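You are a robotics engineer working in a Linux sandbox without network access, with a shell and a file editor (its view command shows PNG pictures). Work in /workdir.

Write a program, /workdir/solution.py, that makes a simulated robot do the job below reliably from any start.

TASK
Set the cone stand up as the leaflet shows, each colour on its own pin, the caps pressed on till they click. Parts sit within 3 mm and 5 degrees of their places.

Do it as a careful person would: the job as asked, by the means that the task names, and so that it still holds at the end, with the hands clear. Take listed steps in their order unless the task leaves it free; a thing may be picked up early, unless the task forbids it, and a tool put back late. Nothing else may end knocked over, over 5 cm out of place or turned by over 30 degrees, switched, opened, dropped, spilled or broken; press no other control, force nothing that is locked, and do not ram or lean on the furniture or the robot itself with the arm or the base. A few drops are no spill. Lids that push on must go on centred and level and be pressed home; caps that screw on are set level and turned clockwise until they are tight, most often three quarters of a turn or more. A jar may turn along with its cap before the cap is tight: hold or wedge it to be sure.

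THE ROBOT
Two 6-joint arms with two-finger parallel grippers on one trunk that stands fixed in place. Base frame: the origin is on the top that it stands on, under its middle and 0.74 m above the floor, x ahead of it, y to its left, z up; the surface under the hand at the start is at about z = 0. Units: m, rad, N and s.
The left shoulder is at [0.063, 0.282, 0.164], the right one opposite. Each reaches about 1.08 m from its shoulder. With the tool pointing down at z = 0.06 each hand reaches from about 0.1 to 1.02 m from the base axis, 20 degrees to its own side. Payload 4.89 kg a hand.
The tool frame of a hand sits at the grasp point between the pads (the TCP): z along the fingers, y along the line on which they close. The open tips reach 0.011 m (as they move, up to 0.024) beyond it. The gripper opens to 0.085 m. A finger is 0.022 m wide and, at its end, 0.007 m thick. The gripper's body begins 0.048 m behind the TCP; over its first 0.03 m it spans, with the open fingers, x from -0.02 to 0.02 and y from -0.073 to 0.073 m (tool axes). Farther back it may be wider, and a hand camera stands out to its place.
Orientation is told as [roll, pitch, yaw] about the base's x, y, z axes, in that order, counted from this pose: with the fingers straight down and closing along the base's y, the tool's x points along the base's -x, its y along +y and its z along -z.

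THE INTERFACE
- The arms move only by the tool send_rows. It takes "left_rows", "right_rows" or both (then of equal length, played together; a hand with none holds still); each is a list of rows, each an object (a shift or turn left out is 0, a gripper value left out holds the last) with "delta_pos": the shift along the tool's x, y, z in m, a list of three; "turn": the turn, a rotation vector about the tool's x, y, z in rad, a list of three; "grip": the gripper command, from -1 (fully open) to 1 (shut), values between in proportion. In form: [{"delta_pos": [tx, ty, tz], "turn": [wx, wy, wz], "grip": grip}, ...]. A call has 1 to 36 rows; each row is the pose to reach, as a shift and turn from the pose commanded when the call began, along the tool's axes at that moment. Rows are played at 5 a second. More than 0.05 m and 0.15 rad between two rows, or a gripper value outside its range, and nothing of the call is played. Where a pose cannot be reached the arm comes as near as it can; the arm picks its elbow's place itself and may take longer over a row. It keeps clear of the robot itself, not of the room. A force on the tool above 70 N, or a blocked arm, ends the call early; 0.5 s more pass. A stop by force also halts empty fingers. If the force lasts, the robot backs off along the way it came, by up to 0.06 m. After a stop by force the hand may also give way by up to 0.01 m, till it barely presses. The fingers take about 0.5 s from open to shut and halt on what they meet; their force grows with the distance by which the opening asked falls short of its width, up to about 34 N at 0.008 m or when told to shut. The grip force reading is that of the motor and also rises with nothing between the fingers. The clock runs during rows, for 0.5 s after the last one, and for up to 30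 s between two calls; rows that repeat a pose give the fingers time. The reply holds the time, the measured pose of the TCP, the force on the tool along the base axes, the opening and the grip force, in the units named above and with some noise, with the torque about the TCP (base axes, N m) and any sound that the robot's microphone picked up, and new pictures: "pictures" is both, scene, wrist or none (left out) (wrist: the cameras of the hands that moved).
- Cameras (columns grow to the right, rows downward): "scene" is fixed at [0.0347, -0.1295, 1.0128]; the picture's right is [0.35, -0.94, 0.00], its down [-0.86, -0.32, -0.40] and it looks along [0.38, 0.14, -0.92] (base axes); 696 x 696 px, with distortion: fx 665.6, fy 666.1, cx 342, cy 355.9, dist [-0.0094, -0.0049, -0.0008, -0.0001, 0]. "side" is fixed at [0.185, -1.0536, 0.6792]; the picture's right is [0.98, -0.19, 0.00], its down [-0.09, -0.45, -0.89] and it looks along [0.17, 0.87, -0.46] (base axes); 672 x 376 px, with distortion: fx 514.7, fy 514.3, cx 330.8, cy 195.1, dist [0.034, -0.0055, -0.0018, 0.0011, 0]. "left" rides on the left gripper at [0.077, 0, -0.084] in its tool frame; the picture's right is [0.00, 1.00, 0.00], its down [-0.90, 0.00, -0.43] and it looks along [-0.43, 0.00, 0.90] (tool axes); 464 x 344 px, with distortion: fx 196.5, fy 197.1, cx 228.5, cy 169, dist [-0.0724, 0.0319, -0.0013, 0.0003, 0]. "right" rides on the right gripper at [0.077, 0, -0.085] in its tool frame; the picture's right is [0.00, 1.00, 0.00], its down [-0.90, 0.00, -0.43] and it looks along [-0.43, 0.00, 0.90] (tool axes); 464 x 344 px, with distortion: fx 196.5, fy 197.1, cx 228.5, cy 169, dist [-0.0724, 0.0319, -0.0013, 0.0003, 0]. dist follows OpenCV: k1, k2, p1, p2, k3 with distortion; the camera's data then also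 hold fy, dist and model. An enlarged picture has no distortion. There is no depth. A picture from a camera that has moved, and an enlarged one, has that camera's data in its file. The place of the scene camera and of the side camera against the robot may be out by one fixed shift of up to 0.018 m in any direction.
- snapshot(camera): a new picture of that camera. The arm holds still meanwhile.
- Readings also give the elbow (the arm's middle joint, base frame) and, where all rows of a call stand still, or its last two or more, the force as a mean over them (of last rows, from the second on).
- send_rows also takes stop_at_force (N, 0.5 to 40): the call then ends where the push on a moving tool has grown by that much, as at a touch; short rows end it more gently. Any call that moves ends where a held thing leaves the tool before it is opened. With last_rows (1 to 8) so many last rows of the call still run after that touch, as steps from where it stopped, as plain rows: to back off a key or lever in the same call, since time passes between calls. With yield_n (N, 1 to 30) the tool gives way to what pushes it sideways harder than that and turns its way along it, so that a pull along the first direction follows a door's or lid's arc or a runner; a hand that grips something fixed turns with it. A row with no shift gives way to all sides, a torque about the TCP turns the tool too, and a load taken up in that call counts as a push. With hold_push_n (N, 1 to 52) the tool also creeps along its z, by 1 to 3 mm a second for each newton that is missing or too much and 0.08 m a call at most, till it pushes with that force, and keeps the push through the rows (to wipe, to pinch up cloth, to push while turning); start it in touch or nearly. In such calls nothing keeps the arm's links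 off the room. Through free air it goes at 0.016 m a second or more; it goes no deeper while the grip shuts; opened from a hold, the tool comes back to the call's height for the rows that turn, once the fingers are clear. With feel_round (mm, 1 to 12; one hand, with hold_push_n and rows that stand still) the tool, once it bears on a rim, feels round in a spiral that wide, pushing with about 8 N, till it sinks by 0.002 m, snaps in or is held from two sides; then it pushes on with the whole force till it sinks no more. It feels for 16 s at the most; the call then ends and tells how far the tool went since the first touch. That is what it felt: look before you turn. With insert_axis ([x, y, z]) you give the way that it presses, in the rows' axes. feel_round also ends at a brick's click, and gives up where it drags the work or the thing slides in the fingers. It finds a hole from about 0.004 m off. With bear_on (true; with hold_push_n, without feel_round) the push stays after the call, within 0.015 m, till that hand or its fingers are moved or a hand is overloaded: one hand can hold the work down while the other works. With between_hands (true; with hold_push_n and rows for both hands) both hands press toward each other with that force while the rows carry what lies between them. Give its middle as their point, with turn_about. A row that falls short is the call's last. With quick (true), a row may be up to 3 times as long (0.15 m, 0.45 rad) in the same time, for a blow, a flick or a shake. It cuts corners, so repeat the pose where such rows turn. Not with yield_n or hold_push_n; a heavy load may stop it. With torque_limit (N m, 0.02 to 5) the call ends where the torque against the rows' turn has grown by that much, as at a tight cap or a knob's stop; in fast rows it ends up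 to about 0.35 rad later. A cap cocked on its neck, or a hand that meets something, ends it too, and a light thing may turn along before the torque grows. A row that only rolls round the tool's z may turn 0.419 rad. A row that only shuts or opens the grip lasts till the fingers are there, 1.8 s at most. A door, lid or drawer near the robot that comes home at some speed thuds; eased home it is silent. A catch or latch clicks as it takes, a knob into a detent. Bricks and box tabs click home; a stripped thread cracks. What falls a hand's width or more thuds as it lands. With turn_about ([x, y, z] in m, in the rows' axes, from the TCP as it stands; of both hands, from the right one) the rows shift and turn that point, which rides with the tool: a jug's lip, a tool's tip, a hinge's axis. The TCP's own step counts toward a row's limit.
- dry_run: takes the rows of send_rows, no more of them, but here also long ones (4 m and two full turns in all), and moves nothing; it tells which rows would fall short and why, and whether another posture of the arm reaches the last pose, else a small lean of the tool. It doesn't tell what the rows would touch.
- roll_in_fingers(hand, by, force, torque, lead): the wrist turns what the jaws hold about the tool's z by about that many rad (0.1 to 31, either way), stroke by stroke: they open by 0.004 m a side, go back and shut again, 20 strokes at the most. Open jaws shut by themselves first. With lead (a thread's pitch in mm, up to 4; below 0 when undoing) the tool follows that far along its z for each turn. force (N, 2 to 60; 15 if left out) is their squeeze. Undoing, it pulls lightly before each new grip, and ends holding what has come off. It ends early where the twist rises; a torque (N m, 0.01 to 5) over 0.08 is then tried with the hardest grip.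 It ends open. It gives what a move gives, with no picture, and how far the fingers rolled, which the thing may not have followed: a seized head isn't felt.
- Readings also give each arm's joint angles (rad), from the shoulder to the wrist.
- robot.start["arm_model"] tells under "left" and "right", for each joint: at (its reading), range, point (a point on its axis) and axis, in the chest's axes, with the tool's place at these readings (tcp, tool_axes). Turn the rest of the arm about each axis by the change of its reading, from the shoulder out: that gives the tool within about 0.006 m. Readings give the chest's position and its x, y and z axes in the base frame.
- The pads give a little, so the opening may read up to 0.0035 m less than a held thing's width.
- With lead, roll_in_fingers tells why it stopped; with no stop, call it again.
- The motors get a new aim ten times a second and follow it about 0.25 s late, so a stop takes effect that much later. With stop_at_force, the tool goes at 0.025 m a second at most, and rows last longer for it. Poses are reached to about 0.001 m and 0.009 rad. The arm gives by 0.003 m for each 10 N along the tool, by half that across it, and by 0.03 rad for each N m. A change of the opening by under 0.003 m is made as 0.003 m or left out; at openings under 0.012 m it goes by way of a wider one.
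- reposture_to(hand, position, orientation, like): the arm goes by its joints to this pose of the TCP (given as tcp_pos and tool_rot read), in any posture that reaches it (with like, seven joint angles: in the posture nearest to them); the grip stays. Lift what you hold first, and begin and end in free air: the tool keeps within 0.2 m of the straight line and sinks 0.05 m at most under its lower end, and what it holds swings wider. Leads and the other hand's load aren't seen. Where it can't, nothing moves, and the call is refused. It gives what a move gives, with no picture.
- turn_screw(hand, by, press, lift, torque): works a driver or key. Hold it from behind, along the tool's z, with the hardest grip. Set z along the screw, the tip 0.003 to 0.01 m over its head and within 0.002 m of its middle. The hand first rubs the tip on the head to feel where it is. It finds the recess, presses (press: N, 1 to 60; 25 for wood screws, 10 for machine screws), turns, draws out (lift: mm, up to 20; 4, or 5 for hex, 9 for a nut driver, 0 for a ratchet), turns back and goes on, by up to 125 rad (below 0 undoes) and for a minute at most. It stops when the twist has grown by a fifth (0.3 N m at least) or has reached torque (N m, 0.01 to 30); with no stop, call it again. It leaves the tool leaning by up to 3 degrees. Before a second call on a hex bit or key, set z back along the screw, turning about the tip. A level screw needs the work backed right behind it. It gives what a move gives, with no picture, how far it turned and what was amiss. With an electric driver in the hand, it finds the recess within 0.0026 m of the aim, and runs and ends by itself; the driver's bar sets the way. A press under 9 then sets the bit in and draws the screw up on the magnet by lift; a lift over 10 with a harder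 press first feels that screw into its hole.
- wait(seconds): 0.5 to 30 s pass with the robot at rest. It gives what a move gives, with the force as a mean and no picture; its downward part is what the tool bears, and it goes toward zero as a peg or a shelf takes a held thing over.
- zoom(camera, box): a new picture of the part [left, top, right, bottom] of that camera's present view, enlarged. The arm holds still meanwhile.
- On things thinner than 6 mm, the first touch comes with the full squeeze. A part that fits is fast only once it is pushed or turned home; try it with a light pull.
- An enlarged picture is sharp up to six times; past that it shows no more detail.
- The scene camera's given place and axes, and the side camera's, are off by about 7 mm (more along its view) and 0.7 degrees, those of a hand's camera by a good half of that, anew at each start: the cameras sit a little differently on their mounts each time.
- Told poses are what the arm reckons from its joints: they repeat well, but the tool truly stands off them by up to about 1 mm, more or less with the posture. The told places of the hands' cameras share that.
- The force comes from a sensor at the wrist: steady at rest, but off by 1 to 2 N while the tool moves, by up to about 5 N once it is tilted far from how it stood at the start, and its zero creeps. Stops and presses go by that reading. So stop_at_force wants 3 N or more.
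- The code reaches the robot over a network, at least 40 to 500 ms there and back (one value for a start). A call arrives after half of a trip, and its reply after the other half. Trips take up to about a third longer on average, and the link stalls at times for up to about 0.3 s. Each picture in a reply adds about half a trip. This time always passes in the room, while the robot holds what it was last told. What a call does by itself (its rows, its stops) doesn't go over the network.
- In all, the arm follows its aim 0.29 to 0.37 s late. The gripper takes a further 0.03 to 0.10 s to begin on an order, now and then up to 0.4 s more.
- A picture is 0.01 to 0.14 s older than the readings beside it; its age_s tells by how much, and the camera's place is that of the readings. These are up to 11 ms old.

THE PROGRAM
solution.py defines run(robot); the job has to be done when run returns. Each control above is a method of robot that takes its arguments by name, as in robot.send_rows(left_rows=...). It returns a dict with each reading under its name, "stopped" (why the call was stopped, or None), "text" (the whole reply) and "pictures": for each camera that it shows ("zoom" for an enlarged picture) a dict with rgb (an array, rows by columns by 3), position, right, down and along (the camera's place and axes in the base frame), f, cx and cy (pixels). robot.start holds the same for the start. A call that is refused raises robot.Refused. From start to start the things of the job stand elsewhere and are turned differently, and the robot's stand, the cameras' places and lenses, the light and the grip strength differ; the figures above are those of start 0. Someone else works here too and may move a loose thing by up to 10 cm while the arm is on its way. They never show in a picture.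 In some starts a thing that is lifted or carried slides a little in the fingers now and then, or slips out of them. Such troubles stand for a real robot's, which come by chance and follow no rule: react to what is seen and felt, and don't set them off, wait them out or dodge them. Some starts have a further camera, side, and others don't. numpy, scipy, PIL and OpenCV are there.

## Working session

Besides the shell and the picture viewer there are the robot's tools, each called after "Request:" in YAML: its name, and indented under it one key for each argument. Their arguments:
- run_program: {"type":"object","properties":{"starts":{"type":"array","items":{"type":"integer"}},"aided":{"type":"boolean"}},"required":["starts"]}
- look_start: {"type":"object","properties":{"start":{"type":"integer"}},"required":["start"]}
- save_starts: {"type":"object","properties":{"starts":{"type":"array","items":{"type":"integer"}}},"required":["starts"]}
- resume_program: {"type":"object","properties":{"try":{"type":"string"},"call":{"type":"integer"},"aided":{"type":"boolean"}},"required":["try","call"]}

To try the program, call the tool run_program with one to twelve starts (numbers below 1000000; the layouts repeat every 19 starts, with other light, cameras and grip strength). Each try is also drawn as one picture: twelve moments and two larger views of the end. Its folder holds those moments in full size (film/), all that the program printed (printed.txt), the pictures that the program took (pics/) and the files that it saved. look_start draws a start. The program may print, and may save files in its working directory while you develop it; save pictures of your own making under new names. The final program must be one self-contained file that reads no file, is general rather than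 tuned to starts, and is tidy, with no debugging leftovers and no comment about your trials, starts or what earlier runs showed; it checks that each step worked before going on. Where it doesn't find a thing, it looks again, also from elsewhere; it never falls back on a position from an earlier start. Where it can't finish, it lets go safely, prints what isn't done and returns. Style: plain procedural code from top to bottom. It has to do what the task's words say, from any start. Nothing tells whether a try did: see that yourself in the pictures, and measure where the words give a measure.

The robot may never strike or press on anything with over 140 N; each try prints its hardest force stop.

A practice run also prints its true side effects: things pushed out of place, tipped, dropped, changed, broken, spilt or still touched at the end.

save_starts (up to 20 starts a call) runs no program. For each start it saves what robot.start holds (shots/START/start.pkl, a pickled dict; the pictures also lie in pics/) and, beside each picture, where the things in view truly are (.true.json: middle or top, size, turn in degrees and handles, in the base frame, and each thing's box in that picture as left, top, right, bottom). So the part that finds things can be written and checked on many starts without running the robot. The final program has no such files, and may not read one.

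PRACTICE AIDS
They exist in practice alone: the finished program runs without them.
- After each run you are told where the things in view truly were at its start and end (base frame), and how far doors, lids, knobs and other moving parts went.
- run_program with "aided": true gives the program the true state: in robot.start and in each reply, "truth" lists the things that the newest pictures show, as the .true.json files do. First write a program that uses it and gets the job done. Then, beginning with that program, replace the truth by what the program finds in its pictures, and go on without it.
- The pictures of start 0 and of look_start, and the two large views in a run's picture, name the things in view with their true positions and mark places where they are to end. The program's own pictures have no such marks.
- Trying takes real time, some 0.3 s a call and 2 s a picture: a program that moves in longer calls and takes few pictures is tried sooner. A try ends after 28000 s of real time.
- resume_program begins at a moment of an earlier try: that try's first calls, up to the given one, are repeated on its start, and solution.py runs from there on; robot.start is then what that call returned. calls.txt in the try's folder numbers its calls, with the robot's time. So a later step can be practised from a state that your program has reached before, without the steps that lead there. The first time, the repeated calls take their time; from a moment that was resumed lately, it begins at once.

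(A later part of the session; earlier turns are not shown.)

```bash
    return [guess[1:] for guess in sorted(guesses, key=lambda guess: guess[0])]


def starting_poses(job, part, pictures, allowed, rests):
    """Poses from which to start matching a part's model."""
    if part["kind"] in SLABS:
        for (x, y, yaw), rest, flip in itertools.product(slab_guesses(job, part, pictures, allowed), rests, (0, np.pi)):
            yield flat_pose(x, y, yaw + flip) @ rest
        return
    tried = []
    for picture, pixel, outline in blob_guesses(job, part, pictures, allowed):
        for index, rest in enumerate(rests):
            spot = on_plane(job, picture, pixel, middle_of(part, rest)[2])
            if any(index == done and np.linalg.norm(spot - other) < 0.008 for done, other in tried):
                continue
            tried.append((index, spot))
            longest = heading(np.linalg.svd(on_plane(job, picture, outline, spot[2]) - spot, full_matrices=False)[2][0])
            turns = 1 if abs(rest[2, 2]) > 0.99 else 2 if part["kind"] == "cone" else 8
            for yaw in longest + 2 * np.pi * np.arange(turns) / turns:
                yield flat_pose(spot[0], spot[1], yaw) @ rest


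def search(job, part, pictures, near=None, within=0.13, fallen=False):
    """Looks for a part in pictures, anywhere on the table or near a place; gives its pose or None."""
    def allowed(spots):
        on_table = np.all(spots < job["walls"], axis=-1) & (spots[..., 0] > -0.04) & (spots[..., 1] > -0.62)
        return on_table if near is None else on_table & (np.linalg.norm(spots - near[:2], axis=-1) < within)

    rests = RESTS[part["kind"]] if fallen else RESTS[part["kind"]][:1]
    best, best_score = None, 0.0
    for start in starting_poses(job, part, pictures, allowed, rests):
        if likeness(job, part, pictures, start)[0] < 0.25:
            continue
        at, support = fit(job, part, pictures, start, ON_TABLE, 0.025 if part["kind"] == "leaflet" else 0.008)
        alike, seen = likeness(job, part, pictures, at)
        if alike > 0.5 and seen > 0.4 and support > 0.35 and alike * support > best_score:
            best, best_score = at, alike * support
    return best


def find_clutter(job, pictures):
    """Marks the room taken by other things: spots through which no picture sees the table."""
    spots = np.stack(np.meshgrid(np.arange(0.0, job["walls"][0], 0.01), np.arange(-0.8, job["walls"][1], 0.01),
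                                 np.arange(0.015, 0.29, 0.015), indexing="ij"), axis=-1).reshape(-1, 3)
    clear, filled = np.zeros(len(spots), bool), np.zeros(len(spots), int)
    for picture in pictures:
        usable = table_mask(job, picture) & ~taken_mask(job, picture)
        other = (usable & ~colours(job, picture)["wood"]).astype(np.uint8)
        other = cv2.dilate(cv2.morphologyEx(other, cv2.MORPH_OPEN, np.ones((3, 3), np.uint8)), np.ones((5, 5), np.uint8))
        votes = look_up(job, picture, usable * (1 + other), spots)
        clear |= votes == 1
        filled += votes == 2
    spots = spots[~clear & (filled >= 2)]
    for part in known(job):
        spots = spots[distance_to(part["model"], place(inverse(part["pose"]), spots)) > 0.025]
    job["clutter"] = cKDTree(np.vstack([spots, -9 * UP]))


EOF
cat > dev/load.py <<'EOF'
import glob,sys,pickle,time
sys.path.insert(0,'/workdir/dev')
for _f in sorted(glob.glob('/workdir/src/*.py')): exec(compile(open(_f).read(),_f,'exec'))
from data import *
from sheet import sheet
EOF
cat > dev/t_survey.py <<'EOF'
exec(open('/workdir/dev/load.py').read())
S=surveys(); lens=pickle.load(open('shots/0/start.pkl','rb'))['pictures']
def mkjob():
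    parts=[new_part('base','pale'),new_part('leaflet','pale')]+[new_part('cone',c) for c in CONE_ORDER]+[new_part('cap','orange') for _ in range(3)]+[new_part('holder','black') for _ in range(3)]+[new_part('guide','pale'),new_part('mast','pale')]
    return dict(parts=parts,base=parts[0],camera_fix={h:pose() for h in HANDS},lenses=lens,wood={},walls=np.array([0.9,0.8]),feet={h:np.array([0.06,0.42*SIDE[h],0]) for h in HANDS},clutter=cKDTree([-9*UP]))
if __name__=='__main__':
  out=[]
  for s in [int(a) for a in sys.argv[1:]] or S:
    t0=time.time(); job=mkjob(); pics=[]
    for z in S[s][0][1:]:
        job['state']=z['reading']; pics.append(read_picture(job,z['cam'],z))
    find_walls(job,pics); line=f"{s} walls {job['walls'].round(3)} "
    T=truth(s)
    for part in job['parts']:
        at=search(job,part,pics)
        if at is None: line+=f" {name_of(part)} MISSING"; continue
        part['pose']=at
        if part['kind']=='base':
            for h in HANDS:
                fit(job,part,[p for p in pics if p['hand']==h],at,ON_TABLE,0.008,True)
            part['pose']=at=fit(job,part,pics,at,ON_TABLE,0.004)[0]
        c=(at@inverse(RESTS[part['kind']][0]))[:2,3]
        key={'cone':part['colour'],'base':'stand base','cap':'cone cap'}.get(part['kind'],part['kind'])
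        tt=min([t for t in T if key in t['name']],key=lambda t:np.linalg.norm(c-t['centre'][:2])); d=np.linalg.norm(c-tt['centre'][:2])
        sup=fit(job,part,pics,at,ON_TABLE,0.002)[1]; al,se=likeness(job,part,pics,at)
        line+=f" {part['kind'][:3]} {d*1e3:.0f}/{sup*100:.0f}/{al*100:.0f}"
        if part['kind']=='base' and abs(wrap(heading(at[:3,0])-np.radians(tt['yaw'])))>0.05: line+=' FLIPPED'
    find_clutter(job,pics); D=job['clutter'].data
    print(line,'clutter',len(D),(D[:,1]>-0.3).sum()-1,f'{time.time()-t0:.0f}s',flush=True)
    im=np.zeros((300,400,3),np.uint8)
    for p in D[np.argsort(D[:,2])]: cv2.circle(im,(int((0.75-p[1])*260),int((0.9-p[0])*260)),2,(int(p[2]*850),255-int(max(p[2],0)*850),80),-1)
    for t in T: cv2.circle(im,(int((0.75-t['centre'][1])*260),int((0.9-t['centre'][0])*260)),3,(255,255,255),1)
    out.append(im)
  p=pics[2]; m=colours(job,p); im=p['rgb'].astype(np.uint8).copy(); im[taken_mask(job,p)]//=2; out.append(im)
  im=np.zeros_like(im)
  for k,c in dict(wood=(120,90,50),pale=(255,255,255),black=(0,0,255),orange=(255,128,0),red=(255,0,0),teal=(0,200,200),yellow=(255,255,0)).items(): im[m[k]]=c
  out.append(im); sheet(out[-12:],4,'view/a.png',(400,300))
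EOF
python3 dev/t_survey.py 4 6
```

```text
4 walls [0.7   0.638]  bas 0/89/96 lea 1/91/85 con 1/89/71 con 0/90/73 con 0/84/63 cap 1/88/92 cap 1/85/87 cap 0/77/91 hol 1/82/72 hol 0/79/72 hol 1/77/72 gui 1/100/87 mas 1/85/78 clutter 6455 9 9s
6 walls [0.649 0.638]  bas 2/90/95 lea 2/92/82 con 9/61/51 con 2/85/76 con 0/86/72 cap 1/90/87 cap 2/82/89 cap 2/82/89 hol 1/80/66 hol 2/80/66 hol 1/79/60 gui 2/97/92 mas 2/78/71 clutter 5880 19 10s/workdir/src/50_vision.py:247: DeprecationWarning: Bitwise inversion '~' on bool is deprecated and will be removed in Python 3.16. This returns the bitwise inversion of the underlying int object and is usually not what you expect from negating a bool. Use the 'not' operator for boolean negation or ~int(x) if you really want the bitwise inversion of the underlying int.
  misses += (np.sum(body & free & ~own & ~spared) + np.sum(rim & own)) / body.sum()
```

View /workdir/view/a.png

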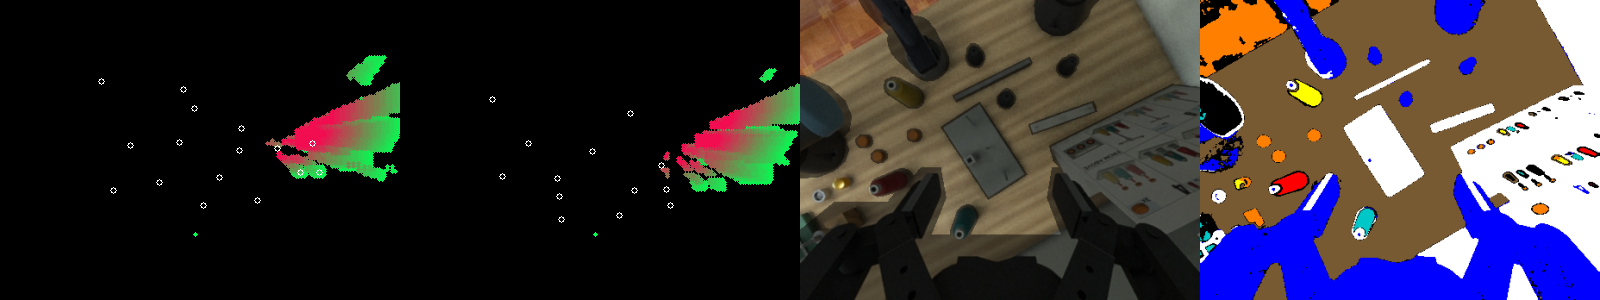

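```bash
cd /workdir && wc -l src/* dev/*.py && cat src/00_head.py src/10_geometry.py src/20_shapes.py
```

```text
   22 src/00_head.py
   85 src/10_geometry.py
  141 src/20_shapes.py
  105 src/30_parts.py
  160 src/40_arm.py
  251 src/50_vision.py
  134 src/55_search.py
   37 dev/c1.py
   21 dev/c2.py
   12 dev/data.py
   12 dev/e1.py
   35 dev/e2.py
    9 dev/e3.py
   18 dev/e4.py
    4 dev/head.py
    5 dev/load.py
   21 dev/m1.py
   27 dev/m2.py
   38 dev/m3.py
   13 dev/m4.py
   72 dev/measure.py
   52 dev/mini.py
    9 dev/sheet.py
   37 dev/t_survey.py
 1320 total
"""Assembles the cone stand as its leaflet shows: holders, cones, caps, mast, guide.

The hand cameras survey the table and are calibrated on the stand's base. Every part is
measured by matching the edges of its model, both before it is taken and again in the hand,
is lowered into place under a force limit, and is looked at once more after it is let go.
"""
import itertools

import cv2
import numpy as np
from scipy.spatial import cKDTree
from scipy.spatial.transform import Rotation

HANDS = ("left", "right")
OTHER = {"left": "right", "right": "left"}
SIDE = {"left": 1, "right": -1}


class Setback(Exception):
    """A step did not work out and may be tried again."""


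# ---------------------------------------------------------------- geometry

UP = np.array([0.0, 0.0, 1.0])
TOOL_DOWN = np.diag([-1.0, 1.0, -1.0])


def pose(position=(0, 0, 0), rotation=None):
    """A 4 x 4 pose."""
    out = np.eye(4)
    out[:3, 3] = position
    if rotation is not None:
        out[:3, :3] = rotation
    return out


def turn(vector):
    return cv2.Rodrigues(np.asarray(vector, float))[0]


def turn_vector(rotation):
    return Rotation.from_matrix(rotation).as_rotvec()


def nudge(six):
    """The pose made of a shift and a rotation vector."""
    return pose(six[:3], turn(six[3:]))


def inverse(frame):
    return pose(-frame[:3, :3].T @ frame[:3, 3], frame[:3, :3].T)


def place(frame, points):
    """Points of a frame, told in its parent's axes."""
    return np.asarray(points, float) @ frame[:3, :3].T + frame[:3, 3]


def shifted(frame, shift):
    return pose(frame[:3, 3] + shift, frame[:3, :3])


def unit(vectors):
    return vectors / np.maximum(np.linalg.norm(vectors, axis=-1, keepdims=True), 1e-12)


def angle_between(first, second):
    return float(np.arccos(np.clip(unit(first) @ unit(second), -1, 1)))


def heading(vector):
    return float(np.arctan2(vector[1], vector[0]))


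def wrap(angle, period=2 * np.pi):
    return (angle + period / 2) % period - period / 2


def flat_pose(x, y, yaw=0.0, z=0.0):
    return pose((x, y, z), turn(UP * yaw))


def tool_rotation(yaw, lean=0.0):
    """Fingers down, turned by yaw; a positive lean lifts the camera over the fingers."""
    return turn(UP * yaw) @ TOOL_DOWN @ turn((0, lean, 0))


def aligning(source, target):
    """The shortest rotation that takes one direction to another."""
    axis = np.cross(source, target)
    if np.linalg.norm(axis) < 1e-9:
        axis = np.cross(source, np.roll(source, 1) + (0.1, 0.2, 0.3))
    return turn(unit(axis) * angle_between(source, target))


def between(first, second, share):
    spin = turn_vector(first[:3, :3].T @ second[:3, :3])
    return pose(first[:3, 3] + share * (second[:3, 3] - first[:3, 3]), first[:3, :3] @ turn(spin * share))


def gap(first, second):
    """Distance and angle between two poses."""
    return (float(np.linalg.norm(first[:3, 3] - second[:3, 3])),
            float(np.linalg.norm(turn_vector(first[:3, :3].T @ second[:3, :3]))))


# ---------------------------------------------------------------- shapes

def box(one, other, rounding=0.0):
    """A solid box between two corners, given in mm."""
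    low, high = np.minimum(one, other) / 1000, np.maximum(one, other) / 1000
    return {"kind": "box", "centre": (low + high) / 2, "half": (high - low) / 2, "rounding": rounding / 1000,
            "planes": np.vstack([np.c_[np.eye(3), high], np.c_[-np.eye(3), -low]]),
            "corners": np.array(list(itertools.product(*zip(low, high))))}


def lathe(profile, at=(0, 0)):
    """A convex solid of revolution from (radius, height) pairs, bottom to top, in mm."""
    profile, centre = np.array(profile) / 1000, np.r_[at, 0] / 1000
    angles = np.linspace(0, 2 * np.pi, 20, endpoint=False)
    planes = [[0, 0, -1, -profile[0, 1]], [0, 0, 1, profile[-1, 1]]]
    for (r0, z0), (r1, z1) in zip(profile, profile[1:]):
        outward, upward = unit(np.array([z1 - z0, r0 - r1]))
        normals = np.c_[outward * np.cos(angles), outward * np.sin(angles), np.full(20, upward)]
        planes.extend(np.c_[normals, normals @ centre + 0.987 * outward * r0 + upward * z0])
    corners = [centre + (r * np.cos(a), r * np.sin(a), z) for r, z in profile for a in angles]
    return {"kind": "lathe", "centre": centre, "profile": profile,
            "planes": np.array(planes), "corners": np.array(corners)}


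def filler(shape):
    """A solid that takes up room but whose edges are not matched in pictures."""
    return dict(shape, kind="filler")


def hole(centre, radius, square=False, facing=1):
    """The rim of a hole in a face that looks along z (facing 1) or against it (-1), in mm."""
    return {"kind": "hole", "centre": np.array(centre) / 1000, "radius": radius / 1000,
            "square": square, "facing": facing}


def spread(length, step):
    """Evenly spread shares of a length, clear of its ends."""
    count = int(np.clip(length / step, 3, 60))
    return (np.arange(count) + 0.5) / count


def ring(radius, step):
    angles = 2 * np.pi * spread(2 * np.pi * radius + 8 * step, step)
    return (np.c_[np.cos(angles), np.sin(angles), 0 * angles],
            np.c_[-np.sin(angles), np.cos(angles), 0 * angles])


def box_edges(shape, eye, step):
    """Outline of a box seen from eye; a sharp box also shows its inner edges."""
    half, rounding, axes = shape["half"], shape["rounding"], np.eye(3)
    for along, sign_a, sign_b in itertools.product(range(3), (-1, 1), (-1, 1)):
        a, b = (along + 1) % 3, (along + 2) % 3
        seen = int(sign_a * eye[a] > half[a] - rounding) + int(sign_b * eye[b] > half[b] - rounding)
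        if seen == 0 or (seen == 2 and rounding):
            continue
        corner = sign_a * (half[a] - rounding) * axes[a] + sign_b * (half[b] - rounding) * axes[b]
        outward = unit(np.cross(axes[along], eye - corner))
        outward = outward * np.sign(outward @ (sign_a * axes[a] + sign_b * axes[b]))
        length = 2 * (half[along] - 1.5 * rounding)
        points = corner + rounding * outward + np.outer((spread(length, step) - 0.5) * length, axes[along])
        yield points, np.tile(axes[along], (len(points), 1))


def lathe_edges(shape, eye, step):
    """Rims and flanks of a solid of revolution seen from eye."""
    profile = shape["profile"]
    slopes = np.diff(profile, axis=0)
    normals = np.vstack([[0, -1], unit(np.c_[slopes[:, 1], -slopes[:, 0]]), [0, 1]])
    for index, (radius, height) in enumerate(profile):
        outward, tangents = ring(radius, step)
        points = radius * outward + height * UP
        seen = [np.sum((n[0] * outward + n[1] * UP) * (eye - points), axis=1) > 0
                for n in normals[index:index + 2]]
        keep = (seen[0] | seen[1]) if normals[index] @ normals[index + 1] < 0.92 else (seen[0] ^ seen[1])
        yield points[keep], tangents[keep]
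    for (r0, z0), (r1, z1), (outward, upward) in zip(profile, profile[1:], normals[1:]):
        cosine = (r0 * outward - upward * (eye[2] - z0)) / (outward * np.hypot(*eye[:2]) + 1e-12)
        if abs(cosine) < 1:
            for angle in heading(eye) + np.arccos(cosine) * np.array([-1, 1]):
                side = np.array([np.cos(angle), np.sin(angle), 0])
                start, end = r0 * side + z0 * UP, r1 * side + z1 * UP
                shares = spread(np.linalg.norm(end - start), step)
                yield start + np.outer(shares, end - start), np.tile(unit(end - start), (len(shares), 1))


def hole_edges(shape, eye, step):
    radius = shape["radius"]
    if eye[2] * shape["facing"] < 0.25 * np.linalg.norm(eye):
        return
    if not shape["square"]:
        outward, tangents = ring(radius, step)
        yield radius * outward, tangents
        return
    shares = (spread(4 * radius, step) - 0.5) * 1.5 * radius
    for outward in np.array([(1, 0, 0), (0, 1, 0), (-1, 0, 0), (0, -1, 0)], float):
        tangent = np.cross(UP, outward)
        yield radius * outward + np.outer(shares, tangent), np.tile(tangent, (len(shares), 1))


EDGE_MAKERS = {"box": box_edges, "lathe": lathe_edges, "hole": hole_edges, "filler": lambda *_: ()}


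def solids(model):
    return [shape for shape in model if shape["kind"] != "hole"]


def corners_of(model):
    return np.vstack([shape["corners"] for shape in solids(model)])


def distance_to(model, points):
    """A lower bound on how far points are from a model, in its frame; below 0 inside it."""
    return np.min([(points @ shape["planes"][:, :3].T - shape["planes"][:, 3]).max(axis=-1)
                   for shape in solids(model)], axis=0)


def hidden_by(model, eye, points, margin):
    """Which points lie behind a model, grown by margin, as seen from eye (all in its frame)."""
    hidden = np.zeros(len(points), bool)
    for shape in solids(model):
        normals, offsets = shape["planes"][:, :3], shape["planes"][:, 3] + margin
        rate = (points - eye) @ normals.T
        meet = (offsets - normals @ eye) / np.where(np.abs(rate) < 1e-12, 1e-12, rate)
        hidden |= np.where(rate < 0, meet, 0).max(axis=1).clip(0) < np.where(rate >= 0, meet, 1).min(axis=1).clip(None, 1)
    return hidden


def model_edges(model, eye, step):
    """Points and tangents of the edges that a model shows to eye."""
    points, tangents = [np.zeros((0, 3))], [np.zeros((0, 3))]
    for shape in model:
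        found = list(EDGE_MAKERS[shape["kind"]](shape, eye - shape["centre"], step))
        if found:
            own = np.vstack([edge[0] for edge in found]) + shape["centre"]
            others = [other for other in model if other is not shape and other["kind"] != "filler"]
            keep = ~hidden_by(others, eye, own, -0.0003)
            points.append(own[keep])
            tangents.append(np.vstack([edge[1] for edge in found])[keep])
    return np.vstack(points), np.vstack(tangents)
```

```bash
cd /workdir && cat src/30_parts.py src/40_arm.py
```

```text
# ---------------------------------------------------------------- the parts

PINS = [(-82, -18), (0, -18), (82, -18)]
SOCKET = (0, 44)
CONE_ORDER = ("red", "teal", "yellow")

# Each part's z is up once assembled, with the origin in the middle of its underside.
MODELS = {
    "base": [box((-125, -65, 0), (125, 65, 18), 4), box((-13, 31, 13), (13, 57, 58), 1.1),
             hole(SOCKET + (57.8,), 6.37, square=True)]
            + [lathe([(3, 18), (3, 142.5), (1.35, 146)], pin) for pin in PINS],
    "leaflet": [box((-210, 0, 0), (210, 1, 301), 0.4), filler(box((-210, 1, 0), (210, 60, 301))),
                filler(box((-210, 60, 30), (210, 170, 160)))],
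    "holder": [lathe([(25, 0), (25, 4)]), lathe([(20.5, 4), (16, 37.8), (14, 41)]),
               hole((0, 0, 41), 3.5), hole((0, 0, 0), 4.5, facing=-1)],
    "cone": [lathe([(24.5, 0), (23.5, 9)]), lathe([(26.3, 9), (29.3, 13.3), (20.4, 98), (12, 102.3)]),
             lathe([(12, 102.3), (10.5, 113.2)]), hole((0, 0, 113.2), 6.85), hole((0, 0, 0), 21, facing=-1)],
    "cap": [lathe([(16, 0), (16, 10), (13, 13.6)]), hole((0, 0, 0), 4.2, facing=-1)],
    "mast": [box((-6, -6, 0), (6, 6, 250))],
    "guide": [box((-95, -12.5, 25.2), (95, 12.5, 30.8), 1.4), box((-12.6, -12.6, 0), (12.6, 12.6, 27), 1.3),
              hole((0, 0, 0.2), 6.37, square=True, facing=-1)]
             + [filler(box((x - 6, -1.5, 30), (x + 6, 1.5, 43))) for x in (-82, 0, 82)],
}
MIDDLES = {kind: (corners_of(model[:2]).min(axis=0) + corners_of(model[:2]).max(axis=0)) / 2
           for kind, model in MODELS.items()}

# Spheres (x, y, z, radius in mm) that enclose a part while it is carried.
LOAD_SPHERES = {
    "holder": [(0, 0, 8, 27), (0, 0, 26, 22)],
    "cone": [(0, 0, 15, 32), (0, 0, 45, 30), (0, 0, 75, 27), (0, 0, 97, 22)],
    "cap": [(0, 0, 6, 18)],
    "mast": [(0, 0, z, 11) for z in np.linspace(5, 245, 17)],
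    "guide": [(x, 0, 30, 17) for x in np.linspace(-86, 86, 11)] + [(0, 0, 10, 21)],
}


def symmetries(kind):
    """Poses in a part's frame that leave it looking the same."""
    count = {"mast": 4, "guide": 2}.get(kind, 24)
    spins = [flat_pose(0, 0, 2 * np.pi * index / count) for index in range(count)]
    if kind == "mast":
        spins += [pose((0, 0, 0.25), turn((np.pi, 0, 0))) @ spin for spin in spins]
    return spins


def resting(kind, rotation):
    """The pose of a part that rests on the table, turned so, with its middle over the origin."""
    middle = rotation @ MIDDLES[kind]
    return pose((-middle[0], -middle[1], -(corners_of(MODELS[kind]) @ rotation[2]).min()), rotation)


def lying(kind, degrees, axis=(0, 1, 0)):
    return resting(kind, turn(np.radians(degrees) * np.array(axis)))


# The ways in which each part can rest, the usual one first.
RESTS = {
    "base": [pose()],
    "leaflet": [pose((0, -0.0965, 0), turn((-np.radians(30), 0, 0)))],
    "holder": [lying("holder", 0), lying("holder", 180), lying("holder", 105)],
    "cone": [lying("cone", 0), lying("cone", 96)],
    "cap": [lying("cap", 0), lying("cap", 180), lying("cap", 90)],
    "mast": [lying("mast", 90)],
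    "guide": [lying("guide", 0), lying("guide", 90, (1, 0, 0)), lying("guide", 17),
              lying("guide", 132, (1, 0, 0))],
}

# The robot's own camera post.
POST = [lathe([(58, 0), (58, 90)], (-10, 0)), box((-110, -30, 85), (74, 30, 118)),
        box((-70, -25, 110), (12, 25, 220)), box((-110, -25, 220), (-15, 25, 400)),
        box((-220, -25, 400), (-55, 25, 720)), box((-230, -80, 700), (-20, 80, 900))]


def new_part(kind, colour):
    return {"kind": kind, "colour": colour, "model": MODELS[kind], "pose": None,
            "hand": None, "grip": None, "on_base": None}


def name_of(part):
    return f"{part['colour']} cone" if part["kind"] == "cone" else part["kind"]


def middle_of(part, at=None):
    return place(part["pose"] if at is None else at, MIDDLES[part["kind"]])


def known(job, without=()):
    """Everything whose place is known."""
    return [part for part in job["parts"] if part["pose"] is not None and all(part is not p for p in without)]


def load_of(job, hand):
    return next((part for part in job["parts"] if part["hand"] == hand), None)


def set_pose(job, part, at):
    """Notes where a part is; what is fitted to the base goes along with it."""
    part["pose"] = at
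    if part["hand"]:
        part["grip"] = inverse(tool(job, part["hand"])) @ at
    for other in job["parts"]:
        if part is job["base"] and other["on_base"] is not None:
            other["pose"] = at @ other["on_base"]


# ---------------------------------------------------------------- the arms and the room they need

SHOULDER_HEIGHT, SHOULDER_OFFSET, WRIST_OFFSET = 0.164, 0.138, 0.134
UPPER_ARM, FOREARM, WRIST_LINK, HAND_LENGTH = 0.425, 0.392, 0.100, 0.242
JOINT_RANGES = np.array([(-2.9, 2.9), (-1.6, 1.9), (0.35, 2.8), (-1.1, 4.7), (0.25, 2.89), (-2.98, 2.98)])
FULLY_OPEN = 0.085


def tool(job, hand):
    state = job["state"]
    rotation = Rotation.from_euler("xyz", state[f"{hand}_tool_rot"]).as_matrix()
    return pose(state[f"{hand}_tcp_pos"], rotation @ TOOL_DOWN)


def opening_of(job, hand):
    return float(np.clip(job["state"][f"{hand}_gripper_width"], 0, FULLY_OPEN))


def finger_tip(opening):
    """How far the tips reach beyond the TCP."""
    return 0.024 - 0.057 + np.sqrt(0.057 ** 2 - (opening / 2 - 0.006) ** 2)


def gripper_model(opening):
    """What the hand's own camera sees of the gripper."""
    half, tip = 500 * opening, 1000 * finger_tip(opening)
    model = [box((-19, -44, -72), (19, 44, -47))]
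    for side in (-1, 1):
        model += [box((-11, side * half, tip - 39), (11, side * (half + 8), tip)),
                  box((-8, side * half, tip - 39), (8, side * (half + 14), tip - 5)),
                  box((-15, side * (half - 1), -72), (15, side * 76, tip - 37)),
                  box((-19, side * (half / 2 - 1), -72), (19, side * (half + 10), tip - 58))]
    return model


def hand_spheres(opening, load=None, grip=None):
    """Rows of x, y, z and radius in the tool's frame; the first twelve are the finger pads."""
    half, tip = 500 * opening, 1000 * finger_tip(opening)
    spheres = [(x, side * (half + y), tip - z, radius) for side in (-1, 1) for x in (-6, 6)
               for y, z, radius in ((4, 4, 5.5), (6.5, 14, 7.5), (6.5, 28, 7.5))]
    for side in (-1, 1):
        near = np.array([0, side * (half + 23), tip - 51])
        far = np.array([0, side * 57, -68 - 20 * (opening / FULLY_OPEN) ** 2])
        spheres += [(*(near + share * (far - near)), 14) for share in (0, 0.5, 1)]
        spheres += [(x, side * (half + 8), tip - 45, 9) for x in (-7, 7)] + [(0, side * 22, -72, 23)]
    spheres += [(0, 0, -68, 22), (-42, 0, -95, 22), (-42, 0, -108, 22), (81, 0, -99, 20), (55, 0, -114, 10)]
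    spheres += [(0, 0, -z, 44) for z in (122, 150, 180)]
    spheres = np.array(spheres, float) / 1000
    if load is not None:
        carried = np.array(LOAD_SPHERES[load["kind"]], float) / 1000
        spheres = np.vstack([spheres, np.c_[place(grip, carried[:, :3]), carried[:, 3]]])
    return spheres


def arm_posture(job, hand, tools):
    """Joint angles for tool poses (NaN out of reach), and spheres round the arm from foot to wrist."""
    side, foot = SIDE[hand], job["feet"][hand]
    along, across = tools[:, :3, 2], tools[:, :3, 0]
    wrist = tools[:, :3, 3] - HAND_LENGTH * along
    out = wrist - foot
    with np.errstate(invalid="ignore"):
        azimuth = np.arctan2(out[:, 1], out[:, 0]) + side * np.arcsin(WRIST_OFFSET / np.hypot(out[:, 0], out[:, 1]))
        ahead = np.c_[np.cos(azimuth), np.sin(azimuth), 0 * azimuth]
        left = np.cross(UP, ahead)
        link = unit(np.cross(along, left))
        shoulder = foot + SHOULDER_HEIGHT * UP
        forward = np.sum((wrist - WRIST_LINK * link - shoulder) * ahead, axis=1)
        upward = (wrist - WRIST_LINK * link - shoulder)[:, 2]
        bend = np.arccos((forward ** 2 + upward ** 2 - UPPER_ARM ** 2 - FOREARM ** 2) / (2 * UPPER_ARM * FOREARM))
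    lift = np.arctan2(forward, upward) - np.arctan2(FOREARM * np.sin(bend), UPPER_ARM + FOREARM * np.cos(bend))
    pitch = np.arctan2(-link[:, 2], np.sum(link * ahead, axis=1))
    roll = np.arctan2(np.sum(np.cross(-link, across) * along, axis=1), -np.sum(link * across, axis=1))
    joints = np.c_[azimuth, lift, bend, lift + bend - pitch, np.arccos(np.sum(along * left, axis=1).clip(-1, 1)), roll]

    inward = -side * left
    elbow = shoulder + UPPER_ARM * (np.sin(lift)[:, None] * ahead + np.cos(lift)[:, None] * UP)
    cuff = wrist - WRIST_LINK * link - WRIST_OFFSET * inward
    stretches = [(foot + 0.03 * UP + 0 * left, shoulder + 0 * left, 3, 0.078),
                 (shoulder + 0.07 * inward, shoulder + 0.15 * inward, 2, 0.078),
                 (shoulder + SHOULDER_OFFSET * inward, elbow + SHOULDER_OFFSET * inward, 8, 0.062),
                 (elbow + 0.15 * inward, elbow, 3, 0.075), (elbow, cuff, 8, 0.052),
                 (cuff - 0.005 * inward, cuff + WRIST_OFFSET * inward, 3, 0.055),
                 (wrist - 0.115 * link, wrist - 0.05 * link, 2, 0.054),
                 (wrist - 0.015 * along, wrist + 0.03 * along, 2, 0.054)]
    centres = [first + share * (last - first) for first, last, count, _ in stretches
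               for share in np.linspace(0, 1, count)]
    radii = [radius for _, _, count, radius in stretches for _ in range(count)]
    return joints, np.nan_to_num(np.stack(centres, axis=1), nan=-9.0), np.array(radii)


FOOT_SPHERES, TRUNK_SPHERES, WRIST_SPHERES = 5, 13, 27


def arm_spheres(job, hand, tools, opening, load=None, grip=None):
    """Joint angles, and centres and radii of the spheres round the arm, the hand and its load."""
    tools = np.asarray(tools)
    joints, centres, radii = arm_posture(job, hand, tools)
    own = hand_spheres(opening, load, grip)
    in_room = np.einsum("nij,kj->nki", tools[:, :3, :3], own[:, :3]) + tools[:, None, :3, 3]
    return joints, np.concatenate([centres, in_room], axis=1), np.r_[radii, own[:, 3]]


def standing_spheres(job, hand, at=None):
    load = load_of(job, hand)
    _, centres, radii = arm_spheres(job, hand, [tool(job, hand) if at is None else at],
                                    opening_of(job, hand), load, load and load["grip"])
    return centres[0], radii


def sphere_gaps(centres, radii, other_centres, other_radii):
    """For each pose, the least gap between two sets of spheres."""
    squares = (np.sum(centres ** 2, axis=-1)[..., None] + np.sum(other_centres ** 2, axis=-1)[..., None, :]
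               - 2 * centres @ np.swapaxes(other_centres, -1, -2))
    return (np.sqrt(squares.clip(0)) - radii[:, None] - other_radii).min(axis=(1, 2))


def model_gaps(model, at, centres, radii):
    """For each pose, the least gap between its spheres and a model."""
    local = place(inverse(at), centres)
    corners = corners_of(model)
    gaps = np.linalg.norm(local - local.clip(corners.min(axis=0), corners.max(axis=0)), axis=-1)
    near = gaps - radii < 0.04
    gaps[near] = np.maximum(distance_to(model, local[near]), np.where(gaps[near] > 0, gaps[near], -1))
    return (gaps - radii).min(axis=1)


def room_gaps(job, joints, centres, radii, without=(), at_table=False):
    """For each pose, the gaps to the table, the walls, the robot's fixed parts and every thing."""
    moving, sizes = centres[:, FOOT_SPHERES:], radii[FOOT_SPHERES:]
    heights = moving[..., 2] - sizes
    if at_table:
        pads = WRIST_SPHERES + 4 - FOOT_SPHERES
        heights[:, pads:pads + 12] = 1
    in_range = np.all((joints > JOINT_RANGES[:, 0]) & (joints < JOINT_RANGES[:, 1]), axis=1)
    gaps = [np.where(in_range, 1.0, -1.0), heights.min(axis=1),
            (job["walls"] - moving[..., :2] - sizes[:, None]).min(axis=(1, 2)),
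            model_gaps(POST, pose(), moving, sizes),
            sphere_gaps(centres[:, WRIST_SPHERES:], radii[WRIST_SPHERES:],
                        centres[:, :TRUNK_SPHERES], radii[:TRUNK_SPHERES]),
            (job["clutter"].query(moving, distance_upper_bound=0.15)[0] - sizes).min(axis=1).clip(None, 1)]
    gaps += [model_gaps(part["model"], part["pose"], moving, sizes) for part in known(job, without) if not part["hand"]]
    return np.stack(gaps, axis=1)


def risk(gaps, least=0.002):
    """A cost for each pose that rises as its gaps close, and is very high where one is too small."""
    shortfall = (least - gaps).clip(0).max(axis=1)
    return np.exp(-gaps.clip(0) / 0.012).sum(axis=1) + np.where(shortfall > 0, BLOCKED * (1 + shortfall), 0)


BLOCKED = 1000.0


def pose_gaps(job, hand, tools, opening, load=None, grip=None, without=(), at_table=False):
    """Joint angles and all gaps for tool poses, with the other arm where it stands."""
    joints, centres, radii = arm_spheres(job, hand, tools, opening, load, grip)
    to_other = sphere_gaps(centres, radii, *standing_spheres(job, OTHER[hand])) - 0.005
    return joints, np.c_[room_gaps(job, joints, centres, radii, without, at_table), to_other]
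```

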